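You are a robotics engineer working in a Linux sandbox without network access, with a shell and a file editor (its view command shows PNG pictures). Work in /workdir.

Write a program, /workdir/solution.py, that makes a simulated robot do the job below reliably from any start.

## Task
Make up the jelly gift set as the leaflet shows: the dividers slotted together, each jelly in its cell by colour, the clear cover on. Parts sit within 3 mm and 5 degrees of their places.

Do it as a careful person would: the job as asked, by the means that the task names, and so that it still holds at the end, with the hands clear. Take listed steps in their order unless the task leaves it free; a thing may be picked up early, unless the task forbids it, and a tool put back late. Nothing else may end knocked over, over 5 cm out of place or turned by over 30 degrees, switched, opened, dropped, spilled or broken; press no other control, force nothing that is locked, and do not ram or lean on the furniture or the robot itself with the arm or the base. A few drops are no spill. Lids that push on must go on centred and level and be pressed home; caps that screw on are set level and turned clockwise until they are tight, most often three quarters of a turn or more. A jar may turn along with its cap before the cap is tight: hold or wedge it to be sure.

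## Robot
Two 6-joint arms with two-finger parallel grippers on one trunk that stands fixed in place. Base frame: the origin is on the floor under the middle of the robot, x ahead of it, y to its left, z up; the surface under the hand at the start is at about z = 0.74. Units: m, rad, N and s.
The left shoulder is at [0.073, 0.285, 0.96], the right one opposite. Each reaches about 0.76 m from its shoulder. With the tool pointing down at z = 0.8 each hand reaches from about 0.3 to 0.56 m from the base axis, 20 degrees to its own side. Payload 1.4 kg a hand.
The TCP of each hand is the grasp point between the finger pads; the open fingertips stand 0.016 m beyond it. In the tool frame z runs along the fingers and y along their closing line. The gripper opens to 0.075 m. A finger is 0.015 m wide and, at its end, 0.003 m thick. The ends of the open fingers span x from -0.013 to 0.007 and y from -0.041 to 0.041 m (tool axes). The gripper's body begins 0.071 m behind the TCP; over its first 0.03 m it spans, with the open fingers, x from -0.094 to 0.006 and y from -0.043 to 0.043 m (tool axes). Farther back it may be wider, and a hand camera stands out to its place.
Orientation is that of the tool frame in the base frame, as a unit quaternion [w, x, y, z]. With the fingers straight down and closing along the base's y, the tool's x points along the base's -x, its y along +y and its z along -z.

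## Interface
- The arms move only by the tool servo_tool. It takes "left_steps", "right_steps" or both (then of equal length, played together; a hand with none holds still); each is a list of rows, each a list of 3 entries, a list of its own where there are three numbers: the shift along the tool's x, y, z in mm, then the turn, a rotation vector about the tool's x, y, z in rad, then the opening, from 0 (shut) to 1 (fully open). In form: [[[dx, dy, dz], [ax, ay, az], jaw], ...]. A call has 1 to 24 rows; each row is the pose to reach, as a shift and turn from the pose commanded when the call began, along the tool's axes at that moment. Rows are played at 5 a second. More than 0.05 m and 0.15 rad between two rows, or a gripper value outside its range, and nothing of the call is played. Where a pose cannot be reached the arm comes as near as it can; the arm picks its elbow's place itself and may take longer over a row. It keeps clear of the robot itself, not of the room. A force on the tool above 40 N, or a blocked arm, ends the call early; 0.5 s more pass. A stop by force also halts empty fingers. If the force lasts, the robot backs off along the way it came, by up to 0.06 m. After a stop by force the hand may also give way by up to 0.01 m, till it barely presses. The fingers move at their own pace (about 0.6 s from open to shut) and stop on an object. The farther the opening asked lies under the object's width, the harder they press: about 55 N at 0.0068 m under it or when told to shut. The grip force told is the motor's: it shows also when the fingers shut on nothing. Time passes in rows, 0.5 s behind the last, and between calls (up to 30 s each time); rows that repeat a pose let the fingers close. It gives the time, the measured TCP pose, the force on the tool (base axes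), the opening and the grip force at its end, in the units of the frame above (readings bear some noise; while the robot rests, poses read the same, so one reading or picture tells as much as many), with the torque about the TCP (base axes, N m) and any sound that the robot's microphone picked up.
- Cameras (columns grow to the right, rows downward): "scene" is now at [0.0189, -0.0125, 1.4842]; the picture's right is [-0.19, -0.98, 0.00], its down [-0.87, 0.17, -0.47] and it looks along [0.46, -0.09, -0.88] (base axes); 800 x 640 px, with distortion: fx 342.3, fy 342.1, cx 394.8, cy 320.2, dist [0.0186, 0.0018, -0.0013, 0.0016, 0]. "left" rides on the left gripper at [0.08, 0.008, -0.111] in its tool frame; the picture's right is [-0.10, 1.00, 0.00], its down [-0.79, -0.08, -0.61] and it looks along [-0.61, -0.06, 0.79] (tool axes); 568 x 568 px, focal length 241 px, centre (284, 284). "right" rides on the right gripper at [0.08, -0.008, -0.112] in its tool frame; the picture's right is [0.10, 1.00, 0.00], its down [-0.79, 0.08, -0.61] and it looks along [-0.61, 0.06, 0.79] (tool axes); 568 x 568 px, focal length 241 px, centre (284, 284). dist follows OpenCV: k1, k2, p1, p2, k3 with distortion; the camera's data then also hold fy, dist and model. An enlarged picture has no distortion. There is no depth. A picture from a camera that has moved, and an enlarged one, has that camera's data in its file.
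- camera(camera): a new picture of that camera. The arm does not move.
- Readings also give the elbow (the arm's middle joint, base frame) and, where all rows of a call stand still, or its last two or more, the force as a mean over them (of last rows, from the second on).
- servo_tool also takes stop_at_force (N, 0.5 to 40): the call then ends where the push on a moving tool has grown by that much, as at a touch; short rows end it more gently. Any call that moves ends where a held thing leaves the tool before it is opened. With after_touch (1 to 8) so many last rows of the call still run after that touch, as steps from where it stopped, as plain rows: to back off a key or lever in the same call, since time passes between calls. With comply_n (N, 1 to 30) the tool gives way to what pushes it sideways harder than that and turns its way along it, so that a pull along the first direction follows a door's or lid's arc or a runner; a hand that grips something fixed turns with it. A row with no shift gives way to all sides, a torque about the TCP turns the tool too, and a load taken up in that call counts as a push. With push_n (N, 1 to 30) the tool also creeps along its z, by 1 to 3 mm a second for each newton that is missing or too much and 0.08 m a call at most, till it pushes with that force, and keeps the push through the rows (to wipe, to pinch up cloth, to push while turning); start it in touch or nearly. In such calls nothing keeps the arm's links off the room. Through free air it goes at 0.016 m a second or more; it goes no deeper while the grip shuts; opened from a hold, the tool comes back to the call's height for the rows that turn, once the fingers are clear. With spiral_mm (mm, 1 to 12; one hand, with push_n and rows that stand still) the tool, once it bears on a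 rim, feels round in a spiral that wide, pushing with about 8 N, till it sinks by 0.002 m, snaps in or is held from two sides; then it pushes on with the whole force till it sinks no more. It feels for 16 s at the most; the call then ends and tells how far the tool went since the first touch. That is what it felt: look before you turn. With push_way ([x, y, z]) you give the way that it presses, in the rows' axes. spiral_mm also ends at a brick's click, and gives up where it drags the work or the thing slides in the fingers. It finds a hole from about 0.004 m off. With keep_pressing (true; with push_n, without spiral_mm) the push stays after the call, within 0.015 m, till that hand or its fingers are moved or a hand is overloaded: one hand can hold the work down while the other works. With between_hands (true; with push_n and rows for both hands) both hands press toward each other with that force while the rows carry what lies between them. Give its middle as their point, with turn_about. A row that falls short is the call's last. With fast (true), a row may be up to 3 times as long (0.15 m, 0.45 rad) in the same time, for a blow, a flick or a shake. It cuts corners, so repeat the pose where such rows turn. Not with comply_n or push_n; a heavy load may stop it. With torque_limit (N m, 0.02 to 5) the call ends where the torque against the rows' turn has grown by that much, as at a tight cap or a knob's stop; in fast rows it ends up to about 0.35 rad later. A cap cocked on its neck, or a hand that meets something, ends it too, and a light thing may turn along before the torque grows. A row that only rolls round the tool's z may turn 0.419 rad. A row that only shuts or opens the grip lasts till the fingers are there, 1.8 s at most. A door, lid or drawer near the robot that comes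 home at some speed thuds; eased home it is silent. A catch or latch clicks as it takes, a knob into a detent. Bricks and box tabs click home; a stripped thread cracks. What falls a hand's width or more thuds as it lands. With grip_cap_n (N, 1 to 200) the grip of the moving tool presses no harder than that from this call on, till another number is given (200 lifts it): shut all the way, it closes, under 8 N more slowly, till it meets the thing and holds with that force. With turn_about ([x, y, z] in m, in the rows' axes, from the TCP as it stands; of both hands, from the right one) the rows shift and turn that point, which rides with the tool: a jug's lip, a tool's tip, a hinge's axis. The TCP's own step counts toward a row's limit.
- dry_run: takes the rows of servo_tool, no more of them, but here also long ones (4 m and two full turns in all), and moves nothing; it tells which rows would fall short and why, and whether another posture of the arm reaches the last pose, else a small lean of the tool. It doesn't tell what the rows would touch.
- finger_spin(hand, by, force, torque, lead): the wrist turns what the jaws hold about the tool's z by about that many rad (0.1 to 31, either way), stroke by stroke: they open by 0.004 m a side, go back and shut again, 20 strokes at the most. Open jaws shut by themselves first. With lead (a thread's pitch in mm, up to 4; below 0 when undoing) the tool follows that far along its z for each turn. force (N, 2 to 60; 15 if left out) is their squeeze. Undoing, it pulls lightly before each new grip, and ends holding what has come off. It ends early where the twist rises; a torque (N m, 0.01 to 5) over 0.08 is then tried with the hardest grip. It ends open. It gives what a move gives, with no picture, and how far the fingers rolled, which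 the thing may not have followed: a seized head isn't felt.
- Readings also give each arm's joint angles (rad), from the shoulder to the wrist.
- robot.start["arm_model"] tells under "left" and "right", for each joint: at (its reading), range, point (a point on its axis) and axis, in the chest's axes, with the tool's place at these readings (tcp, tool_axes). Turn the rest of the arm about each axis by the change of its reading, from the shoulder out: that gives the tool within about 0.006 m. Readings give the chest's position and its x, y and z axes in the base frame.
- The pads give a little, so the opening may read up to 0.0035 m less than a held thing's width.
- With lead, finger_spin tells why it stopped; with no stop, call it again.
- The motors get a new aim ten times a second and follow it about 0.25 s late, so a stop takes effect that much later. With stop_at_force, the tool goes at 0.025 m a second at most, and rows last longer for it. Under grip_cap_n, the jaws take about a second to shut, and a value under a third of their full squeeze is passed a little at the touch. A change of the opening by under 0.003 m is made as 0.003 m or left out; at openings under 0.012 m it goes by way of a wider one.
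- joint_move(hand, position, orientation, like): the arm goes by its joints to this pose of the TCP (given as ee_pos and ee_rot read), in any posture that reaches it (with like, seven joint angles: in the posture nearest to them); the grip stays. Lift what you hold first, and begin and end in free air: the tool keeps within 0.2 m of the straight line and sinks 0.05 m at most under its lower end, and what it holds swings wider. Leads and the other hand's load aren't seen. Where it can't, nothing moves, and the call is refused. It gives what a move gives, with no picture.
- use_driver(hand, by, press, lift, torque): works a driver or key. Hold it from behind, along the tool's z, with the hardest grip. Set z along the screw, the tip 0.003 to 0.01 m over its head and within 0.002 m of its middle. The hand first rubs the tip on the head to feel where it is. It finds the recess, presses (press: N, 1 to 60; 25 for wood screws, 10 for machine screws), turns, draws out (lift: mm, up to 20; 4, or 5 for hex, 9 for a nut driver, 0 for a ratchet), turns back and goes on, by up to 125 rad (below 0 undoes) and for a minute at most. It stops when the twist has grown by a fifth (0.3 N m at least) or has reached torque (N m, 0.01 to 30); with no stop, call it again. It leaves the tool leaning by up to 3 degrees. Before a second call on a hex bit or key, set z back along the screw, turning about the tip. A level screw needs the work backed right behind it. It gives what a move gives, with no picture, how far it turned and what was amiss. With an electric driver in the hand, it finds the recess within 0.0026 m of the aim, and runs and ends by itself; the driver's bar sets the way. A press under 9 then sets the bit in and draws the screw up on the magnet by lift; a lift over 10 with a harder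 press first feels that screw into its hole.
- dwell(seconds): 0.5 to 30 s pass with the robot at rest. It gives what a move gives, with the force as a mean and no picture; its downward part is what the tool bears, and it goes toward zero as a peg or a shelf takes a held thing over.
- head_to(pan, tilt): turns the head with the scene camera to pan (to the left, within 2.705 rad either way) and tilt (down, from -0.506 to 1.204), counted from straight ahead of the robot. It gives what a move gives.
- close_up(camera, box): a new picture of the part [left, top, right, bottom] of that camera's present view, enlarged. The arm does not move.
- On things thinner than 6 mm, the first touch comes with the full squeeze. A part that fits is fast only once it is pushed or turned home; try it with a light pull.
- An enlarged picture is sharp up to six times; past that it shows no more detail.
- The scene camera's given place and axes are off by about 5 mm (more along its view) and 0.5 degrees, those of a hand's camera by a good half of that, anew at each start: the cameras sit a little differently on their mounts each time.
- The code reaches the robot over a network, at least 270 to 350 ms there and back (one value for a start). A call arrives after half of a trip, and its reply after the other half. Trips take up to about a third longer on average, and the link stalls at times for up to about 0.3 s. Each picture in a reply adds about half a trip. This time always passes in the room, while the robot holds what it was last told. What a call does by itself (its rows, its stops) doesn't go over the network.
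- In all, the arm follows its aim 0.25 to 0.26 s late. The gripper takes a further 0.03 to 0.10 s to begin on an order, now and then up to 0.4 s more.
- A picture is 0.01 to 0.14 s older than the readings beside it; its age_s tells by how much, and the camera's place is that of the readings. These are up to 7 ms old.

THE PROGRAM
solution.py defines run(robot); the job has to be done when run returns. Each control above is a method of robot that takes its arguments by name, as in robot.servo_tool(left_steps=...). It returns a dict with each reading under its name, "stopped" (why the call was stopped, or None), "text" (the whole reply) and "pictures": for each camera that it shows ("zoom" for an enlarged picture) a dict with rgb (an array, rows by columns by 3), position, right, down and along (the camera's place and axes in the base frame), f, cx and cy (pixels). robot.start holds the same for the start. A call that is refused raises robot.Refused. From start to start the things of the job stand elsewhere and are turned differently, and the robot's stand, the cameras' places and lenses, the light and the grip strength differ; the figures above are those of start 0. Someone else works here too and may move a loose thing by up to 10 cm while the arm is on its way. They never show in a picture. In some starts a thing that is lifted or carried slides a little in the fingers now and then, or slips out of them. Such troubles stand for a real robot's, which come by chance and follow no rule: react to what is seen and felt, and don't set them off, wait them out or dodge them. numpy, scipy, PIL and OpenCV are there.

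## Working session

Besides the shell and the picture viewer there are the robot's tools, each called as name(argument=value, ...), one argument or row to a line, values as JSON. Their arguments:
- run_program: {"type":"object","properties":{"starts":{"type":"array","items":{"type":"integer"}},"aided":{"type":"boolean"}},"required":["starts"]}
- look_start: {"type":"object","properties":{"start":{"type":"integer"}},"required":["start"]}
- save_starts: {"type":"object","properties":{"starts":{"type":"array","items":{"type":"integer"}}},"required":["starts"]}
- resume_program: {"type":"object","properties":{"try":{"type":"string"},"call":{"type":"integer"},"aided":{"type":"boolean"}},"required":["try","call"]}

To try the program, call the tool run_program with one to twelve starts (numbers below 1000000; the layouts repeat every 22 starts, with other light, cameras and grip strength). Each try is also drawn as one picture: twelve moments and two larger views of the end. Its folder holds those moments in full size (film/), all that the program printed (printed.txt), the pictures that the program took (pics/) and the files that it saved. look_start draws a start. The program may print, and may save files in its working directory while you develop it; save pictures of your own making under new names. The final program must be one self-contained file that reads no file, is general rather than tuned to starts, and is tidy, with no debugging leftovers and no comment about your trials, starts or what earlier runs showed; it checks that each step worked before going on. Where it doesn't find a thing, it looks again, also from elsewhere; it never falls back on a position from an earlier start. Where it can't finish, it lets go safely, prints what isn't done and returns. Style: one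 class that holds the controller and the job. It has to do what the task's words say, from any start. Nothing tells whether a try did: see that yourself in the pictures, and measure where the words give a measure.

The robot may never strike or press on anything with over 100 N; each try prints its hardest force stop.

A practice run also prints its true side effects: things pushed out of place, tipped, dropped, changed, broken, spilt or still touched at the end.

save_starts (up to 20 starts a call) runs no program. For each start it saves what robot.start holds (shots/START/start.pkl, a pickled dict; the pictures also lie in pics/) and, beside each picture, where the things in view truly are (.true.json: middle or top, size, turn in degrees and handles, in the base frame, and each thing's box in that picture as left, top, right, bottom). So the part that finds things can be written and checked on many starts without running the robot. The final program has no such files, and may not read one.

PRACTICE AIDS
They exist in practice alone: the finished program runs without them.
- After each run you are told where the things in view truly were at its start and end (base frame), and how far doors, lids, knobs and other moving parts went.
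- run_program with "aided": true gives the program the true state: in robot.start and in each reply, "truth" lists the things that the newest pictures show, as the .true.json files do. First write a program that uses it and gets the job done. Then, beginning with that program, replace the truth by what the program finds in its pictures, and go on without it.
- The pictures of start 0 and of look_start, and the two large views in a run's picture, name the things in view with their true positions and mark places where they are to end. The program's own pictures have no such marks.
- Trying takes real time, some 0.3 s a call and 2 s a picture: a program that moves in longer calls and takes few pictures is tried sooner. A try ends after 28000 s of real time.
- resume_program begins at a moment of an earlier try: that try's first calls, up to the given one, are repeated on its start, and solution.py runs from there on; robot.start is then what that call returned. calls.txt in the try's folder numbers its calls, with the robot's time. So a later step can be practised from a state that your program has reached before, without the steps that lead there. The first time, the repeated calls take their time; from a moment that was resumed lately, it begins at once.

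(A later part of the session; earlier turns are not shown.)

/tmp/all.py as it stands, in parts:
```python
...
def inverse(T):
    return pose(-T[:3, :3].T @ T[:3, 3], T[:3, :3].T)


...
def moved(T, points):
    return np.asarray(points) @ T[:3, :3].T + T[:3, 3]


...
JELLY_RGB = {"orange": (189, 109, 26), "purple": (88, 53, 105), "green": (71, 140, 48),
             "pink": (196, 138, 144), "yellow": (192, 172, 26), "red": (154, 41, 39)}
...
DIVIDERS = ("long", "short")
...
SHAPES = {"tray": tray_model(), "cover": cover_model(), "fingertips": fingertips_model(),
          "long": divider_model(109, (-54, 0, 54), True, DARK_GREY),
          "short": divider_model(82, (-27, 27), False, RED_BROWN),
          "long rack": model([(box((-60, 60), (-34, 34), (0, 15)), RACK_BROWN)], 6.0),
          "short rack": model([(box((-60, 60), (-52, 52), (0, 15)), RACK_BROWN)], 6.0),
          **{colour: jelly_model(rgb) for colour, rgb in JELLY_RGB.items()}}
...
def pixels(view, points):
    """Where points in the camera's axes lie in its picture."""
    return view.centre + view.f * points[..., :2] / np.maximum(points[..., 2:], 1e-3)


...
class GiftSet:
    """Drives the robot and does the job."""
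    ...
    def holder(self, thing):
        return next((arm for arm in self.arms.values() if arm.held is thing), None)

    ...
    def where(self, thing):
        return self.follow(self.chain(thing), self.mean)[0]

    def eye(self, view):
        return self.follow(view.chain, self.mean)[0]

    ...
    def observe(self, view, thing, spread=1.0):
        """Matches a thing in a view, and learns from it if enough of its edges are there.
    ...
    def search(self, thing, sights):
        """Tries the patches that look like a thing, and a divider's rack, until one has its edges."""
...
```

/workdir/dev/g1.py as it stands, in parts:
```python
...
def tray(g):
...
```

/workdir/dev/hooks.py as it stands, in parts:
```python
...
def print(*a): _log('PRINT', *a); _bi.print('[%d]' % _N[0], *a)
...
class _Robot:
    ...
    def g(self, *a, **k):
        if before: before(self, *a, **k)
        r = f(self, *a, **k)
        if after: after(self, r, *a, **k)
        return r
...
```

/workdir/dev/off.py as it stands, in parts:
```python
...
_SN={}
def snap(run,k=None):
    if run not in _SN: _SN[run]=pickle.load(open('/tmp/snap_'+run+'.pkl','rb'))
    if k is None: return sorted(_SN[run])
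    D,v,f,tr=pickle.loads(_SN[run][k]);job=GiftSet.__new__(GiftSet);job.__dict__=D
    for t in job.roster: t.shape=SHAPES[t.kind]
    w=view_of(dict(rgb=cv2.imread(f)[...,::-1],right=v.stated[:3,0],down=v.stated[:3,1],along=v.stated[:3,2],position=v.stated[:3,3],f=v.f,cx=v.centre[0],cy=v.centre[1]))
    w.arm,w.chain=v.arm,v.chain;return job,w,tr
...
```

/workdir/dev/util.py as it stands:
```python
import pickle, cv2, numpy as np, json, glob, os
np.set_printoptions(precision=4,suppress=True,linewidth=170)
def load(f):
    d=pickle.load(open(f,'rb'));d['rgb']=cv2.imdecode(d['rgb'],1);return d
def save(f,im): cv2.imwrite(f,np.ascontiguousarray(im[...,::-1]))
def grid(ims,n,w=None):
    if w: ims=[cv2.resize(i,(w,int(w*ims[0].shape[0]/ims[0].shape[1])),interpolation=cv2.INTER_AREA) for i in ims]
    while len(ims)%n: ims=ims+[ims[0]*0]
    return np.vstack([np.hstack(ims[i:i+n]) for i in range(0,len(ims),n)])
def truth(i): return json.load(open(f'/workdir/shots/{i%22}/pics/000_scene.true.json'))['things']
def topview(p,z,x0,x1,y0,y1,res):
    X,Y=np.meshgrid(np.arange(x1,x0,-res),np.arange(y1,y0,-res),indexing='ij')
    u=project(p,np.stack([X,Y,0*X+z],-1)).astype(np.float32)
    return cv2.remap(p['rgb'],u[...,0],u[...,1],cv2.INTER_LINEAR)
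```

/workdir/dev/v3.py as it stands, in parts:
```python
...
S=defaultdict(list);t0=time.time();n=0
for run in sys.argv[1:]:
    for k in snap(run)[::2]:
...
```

View /workdir/v/a.png

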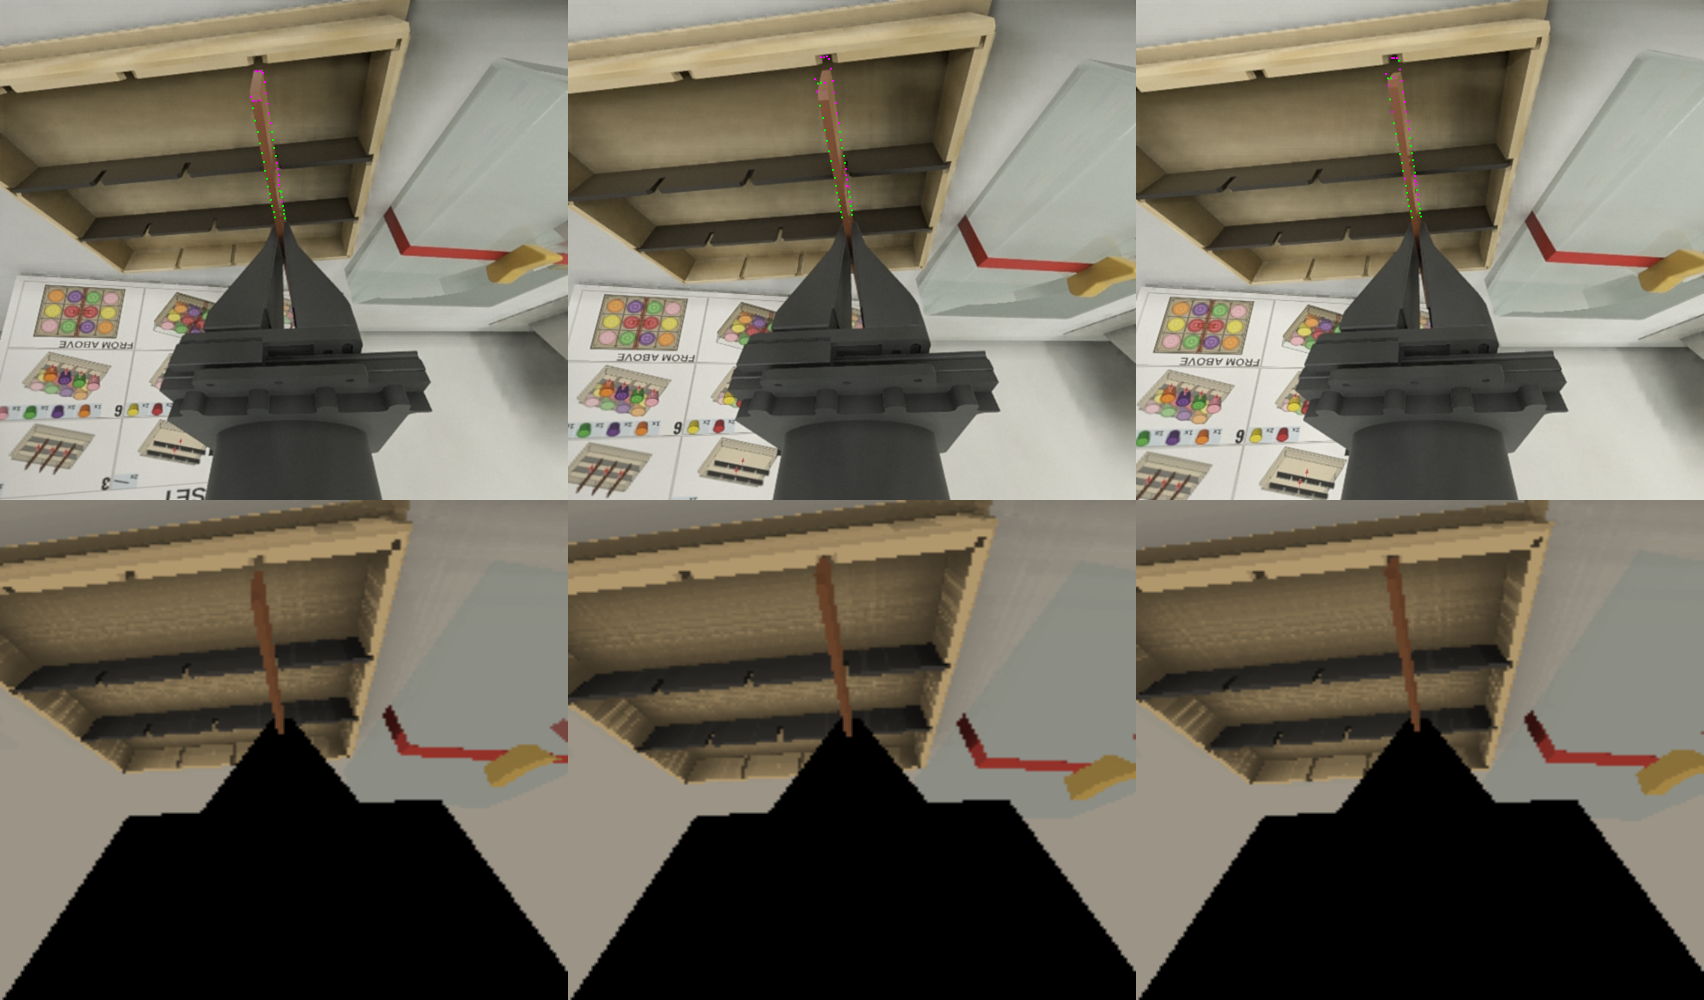

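```bash
cd /workdir; cat > dev/r5.py <<'EOF'
# true in-hand motion of held things (relative to the first picture after the grasp) vs estimated
exec(open('/workdir/dev/off.py').read())
for run in sys.argv[1:]:
    prev=None;out=[]
    def flush():
        if len(out)>1:
            t=np.array([o[1] for o in out]);e=np.array([o[2] for o in out]);n=max(abs(t-t[0]).max(),abs(e-e[0]).max())
            if n>2.2:
                print(run[-2:],prev[0],end=': ');last=np.zeros(7)
                for (k,_,_,h),a,b in zip(out,t-t[0],e-e[0]):
                    if abs(np.r_[a,b]-last).max()>1.8: print('%d[h%.0f T%.0f,%.0f,%.0f/%.0f E%.0f,%.0f,%.0f]'%(k,h,*a,*b),end=' ');last=np.r_[a,b]
                print()
    n=0
    for k in snap(run):
        D,v,f,tr=pickle.loads(_SN[run][k]);job=GiftSet.__new__(GiftSet);job.__dict__=D
        for t in job.roster: t.shape=SHAPES[t.kind]
        t=job.load;key=t and (t.kind,t.states[0])
        if key!=prev: flush();out=[];prev=key;n+=bool(key)
        if not t or t.kind in('cover','tray') or not v.arm: continue
        c=moved(job.where(t),t.shape.middle);a=[x for x in tr if x['name'].startswith(t.kind)];b=[x for x in tr if 'tray' in x['name']]
        if not a: continue
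        a=min(a,key=lambda x:np.linalg.norm(x['centre']-c));A=inverse(job.where(job.holder(t)))
        off=moved(job.where(job.tray),job.tray.shape.middle)-b[0]['centre'] if b and job.tray.support and job.tray.support>.45 else None
        if off is not None and np.linalg.norm(off)<.004: OFF=off
        h=(job.where(t)[2,3]-.746)*1e3
        if out and h<28 and t.kind in DIVIDERS: continue
        out.append((k,np.r_[moved(A,a['centre']+OFF)*1e3,a['tilt']-np.degrees(np.arccos(np.clip((job.where(job.holder(t))@inverse(job.holder(t).way.grip))[2,2],-1,1)))],moved(A,c)*1e3,h))
    flush();print(run,n,'holds')
EOF
sed -i 's/^for run in sys.argv\[1:\]:/OFF=np.zeros(3)\nfor run in sys.argv[1:]:/' dev/r5.py
python3 dev/r5.py $(ls runs | grep 015_) | cut -c1-330
```

```text
23 long: 57[h42 T-5,-2,4/-0 E0,-0,0] 
23 long: 78[h42 T-5,-2,2/-0 E0,-0,0] 
23 short: 98[h43 T-2,-21,1/-0 E-0,-0,-0] 100[h30 T-2,-21,0/-0 E3,-0,-1] 112[h39 T-1,-22,1/8 E4,-0,2] 114[h31 T-1,-22,0/2 E4,-0,2] 130[h31 T-1,-21,0/4 E4,-0,3] 
015_start23 4 holds
24 long: 60[h44 T2,1,-1/1 E0,-0,0] 
24 short: 92[h45 T-9,9,3/0 E-1,-0,-0] 
24 short: 115[h44 T-9,8,3/1 E-0,0,-0] 119[h34 T-9,8,4/0 E2,0,-2] 125[h31 T-7,9,2/-1 E4,0,-3] 
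24 short: 151[h43 T-6,8,5/-1 E0,-0,0] 
24 orange: 184[h53 T-8,-5,3/-0 E-0,-0,-0] 
24 purple: 203[h55 T285,-160,-96/-0 E-0,-0,-0] 205[h4 T257,-159,-137/0 E-0,-0,0] 211[h-0 T256,-159,-142/-0 E-0,-0,0] 
24 green: 223[h56 T-0,-6,0/-0 E-0,-0,0] 
24 pink: 245[h57 T4,-3,-1/-0 E-0,-0,0] 
24 yellow: 263[h55 T1,-7,-1/-0 E-0,-0,0] 
24 red: 281[h58 T1,-8,-0/-0 E-0,-0,0] 
24 red: 299[h54 T2,-3,-1/1 E-0,-0,-0] 
24 yellow: 317[h55 T1,-4,-0/0 E-0,-0,0] 
24 pink: 343[h57 T-1,-16,0/-0 E-0,0,0] 
24 green: 361[h54 T1,-3,-1/0 E-0,-0,0] 
24 purple: 377[h57 T3,-12,-0/0 E-0,-0,0] 
24 orange: 393[h56 T-272,-458,138/0 E-0,-0,0] 395[h5 T-285,-458,89/0 E-0,-0,0] 399[h0 T-287,-458,85/-0 E-0,-0,0] 
015_start24 18 holds
26 long: 29[h41 T-0,3,-0/-0 E0,0,0] 
26 long: 49[h44 T-2,2,1/1 E-0,-0,0] 
26 short: 82[h44 T3,11,-2/-0 E-0,-0,-0] 
26 short: 101[h46 T3,11,-2/0 E0,0,-0] 
26 short: 131[h43 T2,12,-3/0 E1,-0,-2] 144[h44 T3,13,-3/1 E0,-0,-4] 153[h44 T3,13,-4/1 E-2,-0,-4] 211[h34 T3,13,-3/0 E-0,-0,-6] 
015_start26 5 holds
27 long: 51[h43 T-10,6,2/-0 E0,0,0] 
27 long: 76[h44 T-11,6,1/-0 E0,0,0] 
27 short: 94[h48 T3,2,-2/-1 E0,0,0] 
27 short: 120[h45 T3,1,-1/-0 E0,-0,-0] 
015_start27 8 holds
28 long: 29[h36 T-5,-3,4/-0 E0,-0,0] 
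28 long: 66[h44 T-5,12,6/-0 E0,-0,0] 
28 short: 144[h42 T2,0,-1/0 E-3,-0,-2] 146[h32 T4,-0,-1/-0 E-3,-0,-1] 159[h39 T2,1,-1/-1 E-3,-0,-1] 173[h37 T1,1,1/5 E-2,-0,1] 179[h28 T1,0,0/6 E-1,-0,3] 181[h30 T1,0,1/1 E-3,-0,2] 183[h35 T2,0,1/-3 E-3,-0,0] 185[h31 T3,-0,1/-8 E-3,-0,-0] 213[h59 T3,0,3/-10 E-2,-0,1] 217[h61 T2,-0,3/-8 E-2,-0,1] 
015_start28 5 holds
29 long: 62[h45 T-2,-0,1/1 E0,0,0] 
29 short: 97[h44 T-3,6,2/-0 E-0,-0,0] 
29 short: 121[h47 T0,7,-1/0 E0,-0,-0] 
29 short: 142[h45 T1,7,-1/0 E0,-0,-0] 
29 orange: 164[h56 T60,-172,32/0 E-0,-0,0] 166[h5 T27,-171,-8/0 E-0,-0,0] 170[h0 T25,-170,-12/0 E-0,-0,0] 
29 orange: 185[h58 T-115,7,194/-0 E-1,0,-4] 187[h6 T-143,6,165/-6 E-1,0,-4] 192[h6 T-139,4,163/-6 E-1,0,-4] 194[h6 T-141,4,161/-6 E-1,0,-4] 198[h7 T-142,7,164/-6 E-1,0,-4] 203[h4 T-138,1,156/-6 E-1,0,-4] 207[h52 T-107,8,195/-6 E-1,0,-4] 209[h6 T-143,7,165/-6 E-1,0,-4] 211[h6 T-140,6,163/-6 E-1,0,-4] 213[h6 T-141,8,166/-6 E-1,0,-
015_start29 7 holds
30 long: 29[h45 T-3,5,0/-0 E0,-0,0] 
30 long: 50[h45 T-3,5,3/-0 E-0,-0,0] 
30 short: 72[h43 T-1,2,-1/-0 E0,-0,-0] 80[h32 T0,5,-1/-1 E0,-0,-0] 
30 purple: 179[h56 T121,-202,29/-0 E0,-0,-0] 181[h6 T106,-199,-16/0 E0,-0,-0] 183[h4 T106,-199,-18/0 E0,-0,-0] 187[h0 T104,-202,-22/0 E0,-0,-0] 
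30 orange: 199[h55 T-3,-0,-0/-0 E0,-0,-0] 
30 red: 254[h4 T-1,-2,0/0 E0,-0,0] 
30 yellow: 286[h51 T-2,-2,0/-0 E0,-0,0] 
30 orange: 306[h55 T-186,-132,179/-0 E0,-0,0] 308[h6 T-211,-132,136/0 E0,-0,0] 310[h0 T-214,-131,131/-0 E0,-0,0] 
30 orange: 325[h56 T-93,227,134/0 E0,-0,-0] 327[h5 T-120,229,92/0 E-0,-0,-0] 331[h0 T-123,228,87/0 E-0,-0,-0] 
30 orange: 347[h52 T57,-5,12/-5 E0,-0,-0] 349[h4 T18,-4,-17/-5 E0,-0,-0] 351[h-1 T14,-4,-20/-5 E0,-0,-0] 
30 orange: 365[h54 T47,-4,32/0 E0,0,0] 367[h6 T21,-6,-8/0 E-0,0,0] 371[h4 T21,-5,-10/0 E0,0,-0] 373[h-0 T19,-3,-13/-0 E0,0,0] 
30 purple: 397[h55 T-1,-3,1/-0 E-0,-0,0] 
30 green: 415[h60 T-3,-1,-1/2 E-1,0,-2] 417[h5 T-3,-1,-2/-1 E-1,0,-2] 
30 pink: 435[h60 T-2,-1,-2/3 E-1,-0,-2] 437[h4 T-2,-1,-2/-3 E-1,-0,-2] 
015_start30 21 holds
31 short: 95[h46 T3,-1,-1/1 E0,0,-0] 97[h31 T2,-1,-1/-0 E2,0,-0] 101[h29 T3,-1,-1/-0 E5,0,-2] 103[h33 T3,-0,-1/1 E0,0,-0] 
31 purple: 196[h54 T167,-213,-43/-0 E-0,0,-0] 198[h3 T136,-214,-82/-0 E0,0,-0] 202[h-0 T136,-213,-88/0 E0,0,0] 
31 yellow: 337[h55 T-0,2,2/-0 E0,-0,-0] 
31 orange: 506[h52 T-283,-477,268/0 E0,0,-0] 508[h4 T-309,-474,228/0 E-0,0,0] 512[h0 T-310,-475,226/-0 E-0,0,0] 
31 orange: 526[h53 T-208,-150,109/-0 E0,-0,-0] 528[h6 T-220,-148,64/0 E0,-0,-0] 532[h5 T-219,-152,63/0 E0,-0,-0] 534[h2 T-218,-152,59/0 E0,-0,-0] 536[h2 T-219,-150,60/0 E0,-0,-0] 538[h0 T-220,-150,58/0 E0,-0,-0] 
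015_start31 25 holds
32 purple: 159[h57 T81,-59,26/0 E-0,-0,0] 161[h4 T56,-58,-19/-0 E-0,-0,0] 163[h6 T57,-56,-20/-0 E-1,-0,0] 165[h0 T54,-55,-25/-0 E-1,-0,1] 
32 yellow: 211[h6 T-2,-1,1/0 E-0,0,0] 
32 orange: 385[h53 T-287,-424,316/-0 E0,0,0] 387[h5 T-318,-425,281/-0 E0,-0,-0] 391[h1 T-316,-426,278/-1 E-0,0,-0] 
32 orange: 403[h56 T15,-1,53/0 E-0,-0,0] 405[h6 T-1,-2,7/-0 E-0,0,0] 407[h0 T-3,-1,1/0 E-0,-0,0] 
015_start32 19 holds
33 long: 62[h44 T1,-0,2/-0 E0,-0,0] 
33 purple: 197[h57 T320,-229,-110/-0 E-0,-0,-0] 199[h5 T295,-230,-155/-0 E-0,-0,-0] 201[h0 T293,-230,-159/-0 E-0,-0,-0] 
33 orange: 215[h54 T78,-320,31/0 E-0,-0,0] 217[h5 T57,-319,-14/0 E-0,-0,0] 219[h0 T55,-321,-18/0 E-0,-0,0] 
33 yellow: 283[h53 T-0,-2,1/-0 E1,-0,-1] 287[h3 T-0,-2,1/0 E2,-0,-2] 293[h3 T0,-2,-1/-0 E4,-0,-5] 
015_start33 13 holds
34 long: 28[h44 T-3,3,1/-0 E-0,-0,0] 
34 long: 48[h44 T-3,2,0/0 E-0,0,0] 
34 short: 67[h45 T-1,9,-0/-1 E0,-0,-0] 
34 short: 86[h45 T-1,10,1/0 E0,-0,-0] 
34 short: 113[h45 T-1,10,1/-0 E0,-0,-0] 
34 orange: 133[h56 T119,-158,-8/-0 E0,-0,-0] 135[h3 T88,-158,-48/-0 E0,-0,-0] 137[h6 T90,-157,-49/-0 E-0,0,-0] 141[h0 T88,-156,-54/-0 E-0,0,-0] 
34 orange: 154[h52 T29,-1,51/-1 E0,-0,0] 156[h5 T1,-0,6/0 E-0,0,-0] 158[h-0 T-2,-0,1/0 E-0,0,-0] 
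34 purple: 170[h55 T139,55,-22/0 E-0,-0,-0] 172[h4 T110,54,-61/-0 E-0,-0,-0] 176[h-0 T108,56,-67/-0 E-0,0,-0] 
34 green: 188[h57 T-1,-6,0/0 E-0,-0,0] 
34 pink: 206[h56 T-1,-4,0/-0 E-0,0,0] 
34 yellow: 222[h57 T-2,-8,1/-0 E-0,-0,0] 
34 red: 238[h56 T-4,-10,1/-0 E-0,-0,0] 
34 red: 255[h54 T-2,-6,2/1 E-0,0,0] 
34 yellow: 271[h56 T5,2,-3/1 E-0,0,0] 
34 pink: 288[h57 T10,-9,-0/-1 E0,-0,-0] 
34 green: 305[h57 T-8,-9,3/-0 E-0,0,0] 
34 purple: 323[h56 T-3,8,1/-0 E0,-0,-0] 
34 orange: 339[h56 T6,4,-1/1 E-0,0,0] 
015_start34 19 holds
35 long: 95[h45 T0,1,3/3 E1,-0,1] 113[h43 T0,-0,3/-2 E-0,-0,2] 
35 short: 150[h41 T0,4,-0/0 E0,0,-0] 177[h31 T-0,4,-1/-3 E-0,0,-2] 
015_start35 4 holds
```

```bash
cd /workdir; cat > dev/g1.py <<'EOF'
# first 'miss' line of each put where the estimate is off or a slide was seen
import sys,re,glob
for d in sorted(glob.glob('runs/'+sys.argv[1]+'_*')):
    first=False;n=0
    for l in open(d+'/log.txt'):
        if ' WAY ' in l: way=l.split()[3];tilt=l.split()[8];first=True
        m=re.search(r'inhand \((.*?)\)\((.*?)\) est-true \((.*?)\) tilt (\S+)/(\S+)',l)
        if m and first:
            first=False;n+=1;a,b,c=([float(x) for x in g.split()] for g in m.groups()[:3])
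            if max(map(abs,c))>40: continue
            if max(map(abs,a+c))>1.7 or abs(float(m[4])-float(m[5]))>1.6: print(d[-2:],l.split()[0],way,tilt,m[0])
EOF
python3 dev/g1.py 015; grep -h "left the tool\|not in the fingers" runs/015*/log.txt | grep -v PRINT | cut -c1-200
```

```text
23 100 short 15 inhand (2.1 -0.1 -2.8)(-0.0 0.5 -0.0) est-true (0.3 -3.6 -0.5) tilt 0.2/0
23 128 short 3 inhand (4.4 -0.1 1.0)(-0.0 -3.5 0.1) est-true (0.7 -6.1 -3.0) tilt 0.3/6
23 150 short 4 inhand (4.6 -0.2 2.5)(0.0 -3.5 0.1) est-true (0.1 -5.9 -4.9) tilt 0.2/7
24 247 pink 20 inhand (1.1 -0.1 1.0)(-0.1 0.0 0.1) est-true (-1.0 1.9 0.4) tilt 0.1/0
24 265 yellow 30 inhand (0.8 -0.0 1.9)(0.1 0.2 0.2) est-true (-0.9 -0.6 0.3) tilt 0.3/0
24 301 red 25 inhand (0.5 -0.1 2.0)(-0.0 0.5 -0.0) est-true (0.2 0.3 -0.1) tilt 0.2/0
24 319 yellow 25 inhand (0.3 -0.1 2.3)(0.1 0.4 0.1) est-true (-0.1 1.1 -0.4) tilt 0.2/0
24 363 green 30 inhand (2.5 -0.0 1.3)(0.0 0.2 0.0) est-true (0.4 -0.2 0.2) tilt 0.4/0
26 133 short 50 inhand (0.6 -0.1 -1.5)(0.0 0.1 0.0) est-true (0.1 -4.2 1.5) tilt 0.2/0
26 169 short 2 inhand (0.2 -0.2 -4.8)(-0.0 -1.7 0.2) est-true (0.2 -5.5 3.7) tilt 0.5/1
26 190 short 2 inhand (-0.2 -0.2 -5.2)(-0.0 -2.1 0.3) est-true (0.8 -5.8 4.4) tilt 0.8/1
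26 211 short 2 inhand (0.6 -0.3 -5.6)(-0.1 -1.5 0.3) est-true (0.6 -7.3 4.6) tilt 0.4/1
27 96 short 30 inhand (2.6 -0.1 3.0)(-0.1 0.0 0.1) est-true (0.6 0.0 0.1) tilt 0.2/0
27 142 short 20 inhand (1.8 -0.1 1.9)(0.2 0.1 0.1) est-true (0.0 -0.9 0.5) tilt 0.4/0
28 31 long 30 inhand (-0.1 -0.1 -3.6)(0.0 0.6 -0.0) est-true (-0.5 -0.3 0.9) tilt 0.4/0
28 68 long 20 inhand (1.8 -0.2 0.1)(0.1 0.2 0.1) est-true (-1.2 -0.5 3.9) tilt 0.1/0
28 146 short 25 inhand (-1.3 0.2 -8.5)(-0.1 -1.1 0.0) est-true (0.9 -1.1 4.6) tilt 0.9/0
28 215 short 10 inhand (1.7 0.2 -6.5)(0.1 -8.8 -0.1) est-true (-0.1 2.7 5.6) tilt 0.6/0
30 122 short 20 inhand (-0.3 -0.1 0.7)(0.1 -0.4 0.1) est-true (-0.6 -1.0 1.8) tilt 0.2/0
30 161 green 20 inhand (1.5 -0.0 2.7)(0.2 -0.0 -0.2) est-true (-0.1 -0.2 -0.2) tilt 0.3/0
30 272 red 20 inhand (1.8 0.0 1.9)(0.1 0.3 0.1) est-true (0.2 -0.3 0.6) tilt 0.1/0
30 437 pink 10 inhand (2.2 0.0 -2.0)(0.2 -3.3 0.1) est-true (0.6 -0.6 0.8) tilt 0.4/0
31 97 short 30 inhand (1.9 -0.1 0.9)(-0.0 1.4 0.0) est-true (0.2 -2.7 -0.5) tilt 1.5/0
31 268 yellow 35 inhand (2.0 -0.1 1.4)(-0.1 0.2 0.4) est-true (0.4 -0.5 -0.1) tilt 0.4/0
31 302 red 35 inhand (1.9 0.0 -0.7)(0.1 0.3 -0.0) est-true (-0.1 -0.4 -0.0) tilt 0.3/1
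31 339 yellow 50 inhand (5.1 0.0 1.4)(0.2 6.0 0.0) est-true (3.6 -2.0 -4.2) tilt 0.2/6
31 360 yellow 6 inhand (5.1 0.0 1.4)(0.4 6.1 -0.1) est-true (3.9 -2.4 -3.5) tilt 0.3/6
31 400 pink 25 inhand (0.1 -0.1 1.9)(-0.1 0.5 0.1) est-true (-0.3 0.8 -0.2) tilt 0.1/1
31 466 green 30 inhand (2.2 -0.0 1.6)(0.0 0.2 0.1) est-true (0.2 -0.5 0.1) tilt 0.1/0
31 482 purple 15 inhand (1.8 -0.1 -0.1)(0.2 0.3 -0.1) est-true (0.5 -0.9 0.5) tilt 0.1/0
32 92 short 25 inhand (2.2 -0.1 1.7)(0.1 -0.1 0.1) est-true (-0.0 -0.2 0.6) tilt 0.2/0
32 121 short 30 inhand (0.4 -0.1 2.2)(0.1 0.1 0.0) est-true (-0.3 -0.3 0.2) tilt 0.3/0
32 179 green 25 inhand (2.0 -0.0 1.7)(0.1 0.3 -0.0) est-true (0.2 -0.1 -0.1) tilt 0.2/0
32 211 yellow 25 inhand (1.7 0.0 2.0)(-0.1 0.3 -0.2) est-true (-0.0 -0.5 -0.2) tilt 0.4/0
32 256 red 35 inhand (2.3 -0.0 1.5)(-0.2 0.2 -0.2) est-true (1.3 -1.1 0.5) tilt 0.1/0
32 277 red 0 inhand (2.3 -0.0 1.5)(-0.2 0.2 -0.2) est-true (1.2 -0.5 0.1) tilt 0.1/0
32 299 red 20 inhand (1.6 -0.1 2.3)(-0.0 0.0 -0.3) est-true (0.6 -0.8 0.1) tilt 0.2/0
32 315 yellow 35 inhand (1.9 -0.0 1.1)(0.1 0.3 -0.0) est-true (0.8 0.4 -0.2) tilt 0.1/0
32 354 green 15 inhand (2.6 -0.0 2.3)(-0.0 0.2 0.0) est-true (1.0 -1.0 0.2) tilt 0.2/0
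33 64 long 20 inhand (0.3 0.0 0.8)(-0.1 -0.0 -0.1) est-true (1.0 0.3 2.3) tilt 0.3/0
33 252 red 30 inhand (2.2 -0.0 1.1)(0.1 0.2 0.0) est-true (0.1 -0.8 0.5) tilt 0.2/0
33 268 red 15 inhand (1.9 -0.0 2.1)(-0.0 0.3 0.1) est-true (0.1 -0.6 0.1) tilt 0.1/0
33 285 yellow 45 inhand (7.4 -0.0 2.5)(0.1 13.2 0.0) est-true (-5.0 -4.2 -6.8) tilt 0.7/12
34 240 red 15 inhand (1.8 -0.0 1.5)(0.2 0.4 -0.1) est-true (0.1 -0.1 0.8) tilt 0.2/0
34 257 red 35 inhand (2.0 -0.0 1.3)(0.0 0.2 0.0) est-true (0.6 -0.1 0.1) tilt 0.2/0
34 273 yellow 30 inhand (1.1 0.0 2.0)(0.2 0.3 -0.0) est-true (0.3 -0.5 -0.4) tilt 0.5/1
35 97 long 2 inhand (1.1 0.1 2.0)(-0.1 2.3 -0.0) est-true (1.8 -0.2 0.8) tilt 0.0/5
35 152 short 40 inhand (-2.2 0.0 -2.0)(-0.1 0.6 -0.0) est-true (-0.6 -0.7 0.6) tilt 0.1/0
175  340s    servo r 21 (-315.3 433.8 114.9) F(-1 1 -1) w11.8 stopped in row 8 (right hand): the held thing left the tool; the commanded pose is now the measured one stopped in row 8 (right hand): the
236  450s    servo r 15 (150.0 373.4 -49.1) F(2 -1 -0) w9.4 stopped in row 5 (right hand): the held thing left the tool; the commanded pose is now the measured one stopped in row 5 (right hand): the h
212  405s    servo r 7 (-36.8 0.2 -50.0) F(1 0 -2) w29.7 stopped in row 5 (right hand): the held thing left the tool; the commanded pose is now the measured one stopped in row 5 (right hand): the held
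```

```bash
cd /workdir; L(){ awk -v a=$2 -v b=$3 '$1>=a && $1<=b' runs/015_start$1/log.txt | sed 's/  */ /g; s/stopped in row.*//' | cut -d' ' -f1-2,4- | cut -c1-150; }; L 28 56 68; L 28 132 146; echo; L 33 275 285; echo; L 31 329 339
```

```text
 56 tips 0.58
 56 WAY long right cost 0.9 tilt 20 from (283 -41 777) to (533 -58 746) 
 57 servo r 15 (119.6 123.3 -20.8) F(-1 -1 0) w17.3 
 58 see r tr53 lora96 lo63 lo'93
 59 servo r 13 (12.4 3.5 37.3) F(0 0 1) w17.3 
 60 see r tr48 lora97 lo66
 60 miss (1.5 0.7)
 61 servo r 1 (0.0 0.0 0.0) F(1 -0 1) w2.2 
 62 see r tr52 lora96 lo*76
 63 servo r 5 (-16.0 -2.3 -39.5) F(0 0 -1) w2.2 
 64 servo r 24 (73.9 -242.4 -18.6) F(3 1 -0) w2.2 
 65 servo r 1 (-0.1 0.1 -0.0) F(-4 -2 -1) w2.2 
 66 see r tr76 co90 lo*96 lo'91
 67 servo r 7 (5.1 0.3 10.9) F(-2 -0 -0) w2.2 
 68 see r tr77 co75 lo*94 lo'95 re98
 68 miss (0.9 1.0) h31.9 inhand (1.8 -0.2 0.1)(0.1 0.2 0.1) est-true (-1.2 -0.5 3.9) tilt 0.1/0
132 249s r tr84 sh'92 sh'73 lo'90 lo'80
132 249s sh 0.22(-0.1 0.0 0.1)1.1 est-true (0.2 -1.1 0.1) tilt 1.1/0
132 249s short left cost 1.4 tilt 25 from (363 231 777) to (492 -18 746) 
133 255s r 24 (359.2 208.5 -473.4) F(3 -4 1) w14.2 
134 257s r 5 (58.2 -51.0 -21.8) F(1 -2 1) w14.2 
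135 263s l 24 (20.8 -267.1 151.7) F(-0 0 0) w17.3 
136 263s l co86 sh r97 sh'51 sh'57 sh72 lo'68 lo'78
137 267s l 12 (13.9 -3.9 37.5) F(0 2 6) w17.3 
138 267s l co89 sh r97 sh'39 sh'52 sh70 lo'65 lo'67
138 267s (0.6 3.1)
139 269s l 1 (0.0 0.0 0.0) F(0 0 5) w2.2 
140 269s l co90 sh r97 sh'44 sh'58 sh*65 lo'65 lo'70
141 271s l 5 (-14.5 2.3 -32.7) F(1 0 -0) w2.2 
142 277s l 24 (-209.6 165.4 93.7) F(3 -1 0) w2.2 
143 278s l 2 (-0.2 0.1 -0.3) F(-3 2 0) w2.2 
144 278s l tr83 sh'86 sh'83 sh*87 lo'75 lo'73
145 281s l 7 (6.1 -1.8 13.1) F(2 -0 5) w2.2 
146 281s l tr53 sh'81 sh'69 sh*79 lo'42 lo'31
146 281s (3.9 1.9) h31.8 inhand (-1.3 0.2 -8.5)(-0.1 -1.1 0.0) est-true (0.9 -1.1 4.6) tilt 0.9/0

275 550s r gr96 ye98
276 554s r 13 (29.6 1.3 27.5) F(-2 0 0) w55.4 
277 554s r gr95 ye20
278 554s s tr66 gr97
278 554s (1.2 1.6)
279 557s r 1 (0.0 0.0 0.0) F(1 0 -0) w43.5 
280 557s r gr96 ye*78
281 560s r 7 (-50.3 -1.4 -46.0) F(-3 0 -0) w43.5 
282 566s r 22 (238.3 100.5 -261.5) F(2 1 -1) w43.5 
283 566s r tr83 sh'47 sh'87 sh'85 lo'75 lo'96 or'94 gr'51 pi'29 ye'18 ye*93 re'34 re'25
284 570s r 14 (43.0 0.7 27.3) F(-2 -0 0) w43.5 
285 570s r tr72 sh'81 sh'54 sh'73 lo'52 or'14 pi'21 ye'8 ye*92 re'23
285 570s (1.6 1.1) h3.1 inhand (7.4 -0.0 2.5)(0.1 13.2 0.0) est-true (-5.0 -4.2 -6.8) tilt 0.7/12

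329 620s r ye98
330 624s r 13 (31.9 1.9 26.5) F(-1 0 1) w56.4 
331 624s r ye7
332 624s s gr98
332 624s (1.7 1.3)
333 626s r 1 (0.0 0.0 0.0) F(-6 2 2) w43.7 
334 626s r ye*98
335 629s r 7 (-52.1 0.8 -41.7) F(1 0 -2) w43.7 
336 635s r 22 (167.2 301.3 -193.5) F(3 0 -3) w43.7 
337 635s r tr62 lora100 sh'95 sh'92 sh'55 lo'83 lo'60 or'18 pi'84 ye'22 ye*92 re'26 re'68
338 639s r 15 (41.7 0.6 29.2) F(-0 0 0) w43.7 
339 639s r tr51 sh'77 sh'44 sh'84 lo'46 pi'4 ye'3 ye*91 re'50
339 639s (1.2 0.3) h4.0 inhand (5.1 0.0 1.4)(0.2 6.0 0.0) est-true (3.6 -2.0 -4.2) tilt 0.2/6
```

```bash
cd /workdir; cat > dev/v5.py <<'EOF'
# v5.py box kinds run:call ... : raw crop above, crop with matches below
exec(open('/workdir/dev/off.py').read())
ims=[];x0,y0,x1,y1=map(int,sys.argv[1].split(','));kinds=sys.argv[2].split(',');S=int(os.environ.get('S',400))/(x1-x0)
for a in sys.argv[3:]:
    run,k=a.split(':');run=run if '_' in run else '015_start'+run;job,v,tr=snap(run,int(k));out=[]
    raw=cv2.resize(v.rgb[y0:y1,x0:x1].astype('uint8'),None,fx=S,fy=S,interpolation=cv2.INTER_CUBIC);im=raw.copy()
    for t in job.things:
        if t.kind not in kinds: continue
        m,c=job.mean,job.covariance.copy();s=job.observe(v,t);job.mean,job.covariance=m,c
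        if s is None: continue
        out.append('%s%d'%(t.kind[:2],s*100));e,mt=LAST[0]
        for p,f in zip(e.spots,mt.found): cv2.circle(im,tuple(((p-(x0,y0)+.5)*S).astype(int).tolist()),1,(0,255,0) if f else (255,0,255),-1)
    cv2.putText(raw,a,(3,14),0,.5,(255,255,255),1);print(a,*out);ims.append(np.vstack([raw,im]))
save('v/a.png',np.hstack(ims))
EOF
rm -f v/a.png; python3 dev/v5.py 190,190,380,360 yellow 33:277 33:280 31:331 31:334
```

```text
33:277 ye20
33:280 ye90
31:331 ye7
31:334 ye97
```

View /workdir/v/a.png

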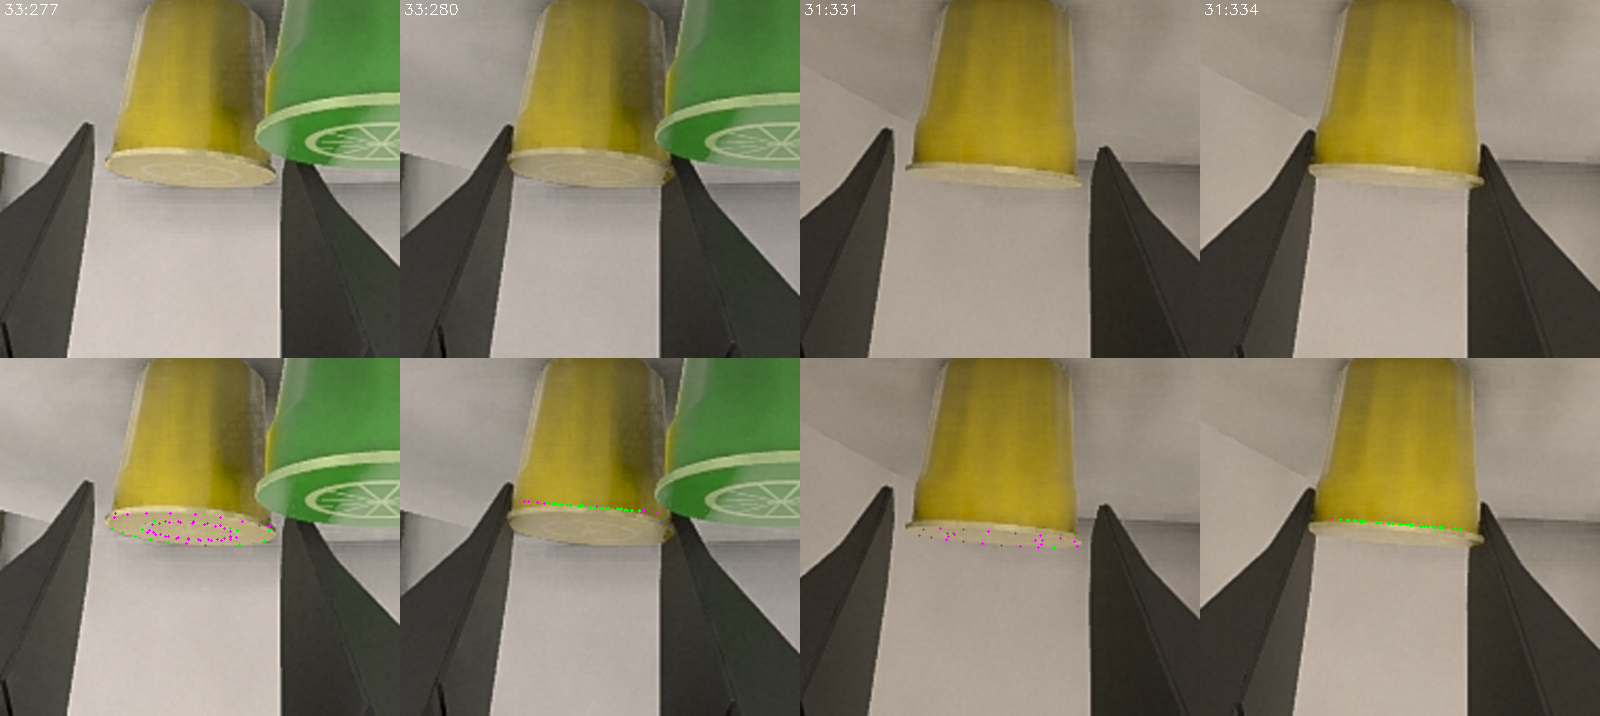

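```bash
cd /workdir; rm -f v/a.png; S=280 python3 dev/v5.py 200,0,370,330 long,short 28:62 28:66 28:68 28:138 28:140 28:144
```

```text
28:62 lo77
28:66 lo96 lo91
28:68 lo94 lo96
28:138 sh37 sh55 sh70 lo63 lo66
28:140 sh44 sh58 sh68 lo62 lo68
28:144 sh85 sh83 sh87 lo72 lo73
```

View /workdir/v/a.png

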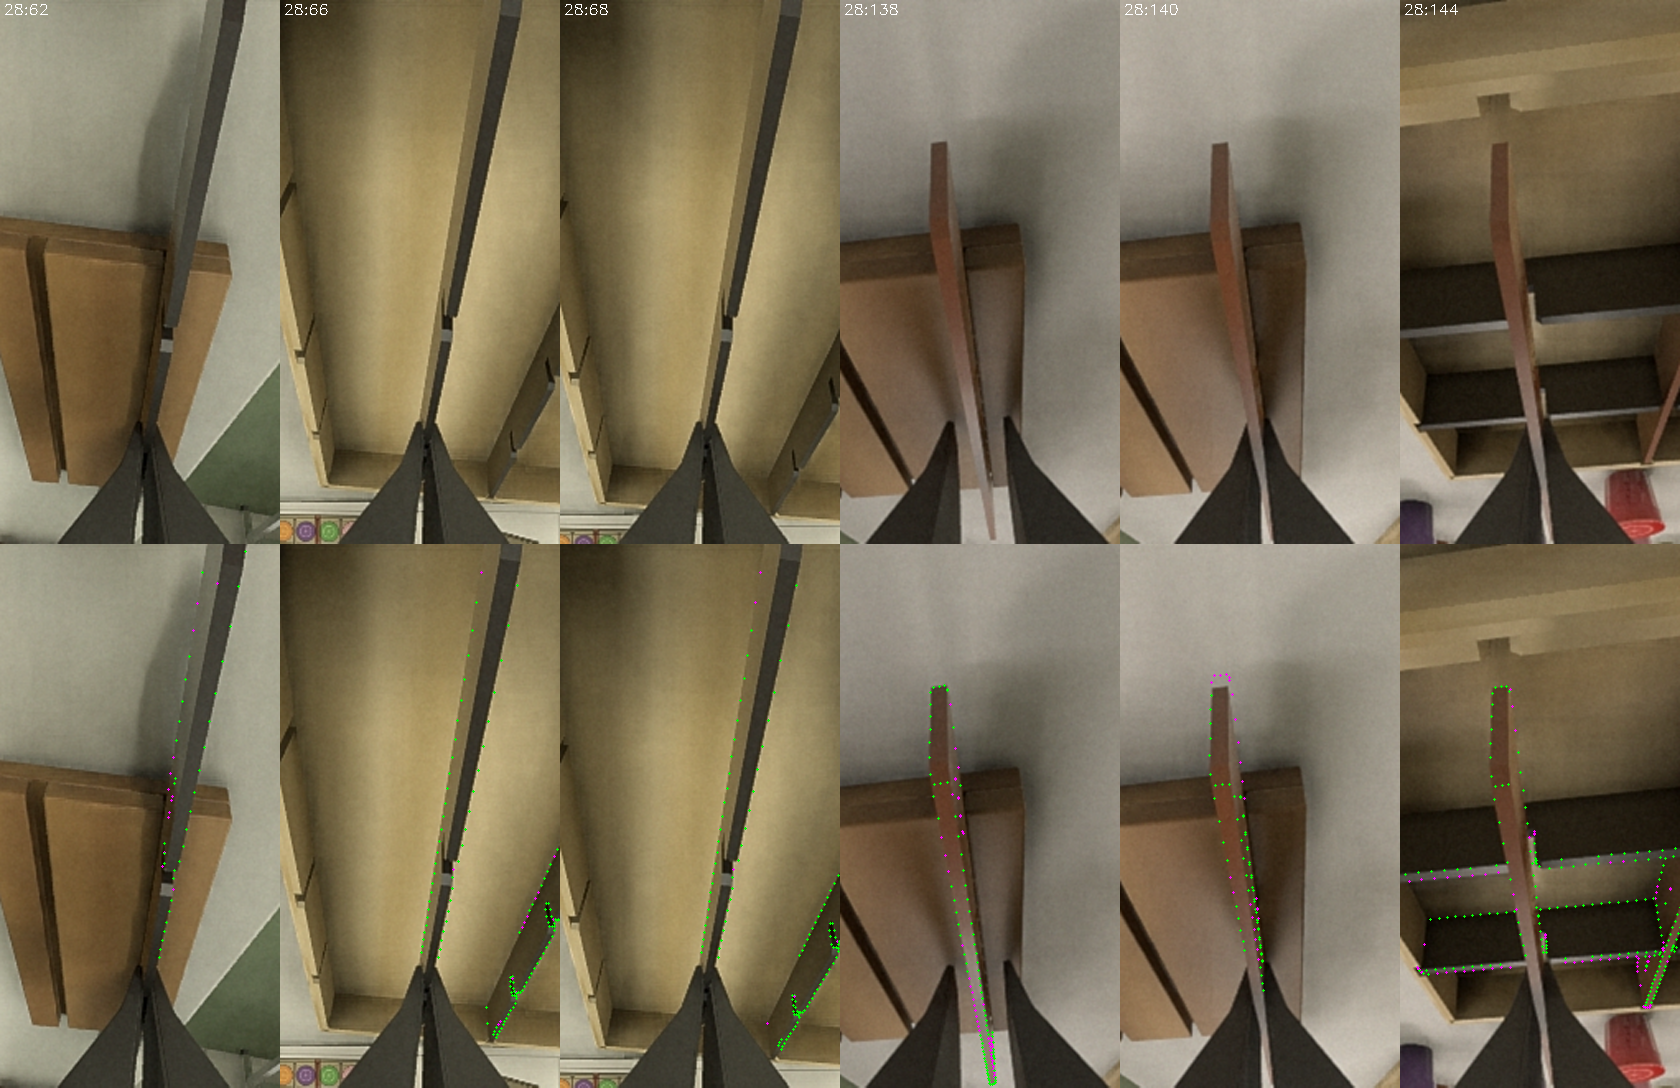

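```bash
cd /workdir; cat > dev/r6.py <<'EOF'
# picture-only evidence of slides: shift of the held thing's inner texture between successive hand pictures
exec(open('/workdir/dev/off.py').read())
for run in sys.argv[1:]:
    prev=None;out=[];n=0
    for k in snap(run):
        job,v,tr=snap(run,k);t=job.load
        if not t: prev=None
        if not t or not v.arm or t.kind=='tray': continue
        h=(job.where(t)[2,3]-.746)*1e3;g=np.log(cv2.GaussianBlur(v.rgb,(0,0),1)+20);g=cv2.Sobel(g,cv2.CV_32F,0,1)
        if prev is None or prev[3]!=t.states[0]:
            m=np.zeros(v.rgb.shape[:2],'uint8')
            for c,col in zip(t.shape.corners,t.shape.clear):
                if not col: cv2.fillConvexPoly(m,cv2.convexHull(pixels(v,moved(inverse(job.eye(v))@job.where(t),c)).clip(-999,1500).astype('int32')),1)
            m=cv2.erode(m,np.ones((3,3)));m[300+25*(t.kind in JELLY_RGB):]=0;m[:20]=0;n+=1;first=True
        elif first or h>(29 if t.kind not in JELLY_RGB else 2.5):
            first=False;Y,X=np.nonzero(m);a=prev[1][Y,X].ravel();sc={}
            for dy in range(-18,19):
                for dx in(-1,0,1): b=g[Y+dy,(X+dx).clip(0,567)].ravel();sc[dy,dx]=a@b/np.linalg.norm(a)/np.linalg.norm(b)
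            d=max(sc,key=sc.get)
            if abs(d[0])>1 and sc[d]>.5 and sc[d]>sc[0,0]+.1: out.append('%s %d>%d dy%d %.2f/%.2f;'%(t.kind,prev[0],k,d[0],sc[d],sc[0,0]))
        prev=(k,g,None,t.states[0])
    print(run,n,*out)
EOF
(python3 dev/r6.py $(ls runs | grep 015_ | head -6) & python3 dev/r6.py $(ls runs | grep 015_ | tail -6); wait) | cut -c1-420
```

```text
015_start23 3
015_start24 17
015_start26 5 short 105>108 dy-4 0.54/0.38; short 128>131 dy2 0.52/0.27; short 150>153 dy-15 0.63/0.11; short 200>209 dy-13 0.68/0.14;
015_start27 7
015_start28 5 long 62>66 dy-6 0.60/-0.07; short 179>181 dy4 0.55/0.44; short 181>183 dy-17 0.54/0.27; short 183>185 dy7 0.76/0.39; short 194>196 dy7 0.67/0.39; short 196>198 dy3 0.78/0.64; short 213>215 dy8 0.61/0.42; short 217>219 dy-2 0.76/0.55; short 219>222 dy4 0.71/0.49; short 222>225 dy12 0.65/0.31; short 225>228 dy-4 0.76/0.45;
015_start29 7
015_start30 21 orange 367>369 dy2 0.84/0.66; green 412>415 dy2 0.85/0.30; pink 432>435 dy3 0.59/0.21;
015_start31 24 yellow 339>341 dy2 0.93/0.59; yellow 343>345 dy-3 0.92/0.19; yellow 345>347 dy3 0.83/0.23; yellow 347>349 dy-3 0.85/0.27;
015_start32 19
015_start33 13 yellow 291>293 dy-5 0.89/0.21; yellow 293>295 dy3 0.90/0.31;
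015_start34 19
015_start35 3 long 85>95 dy-5 0.80/0.13;
```

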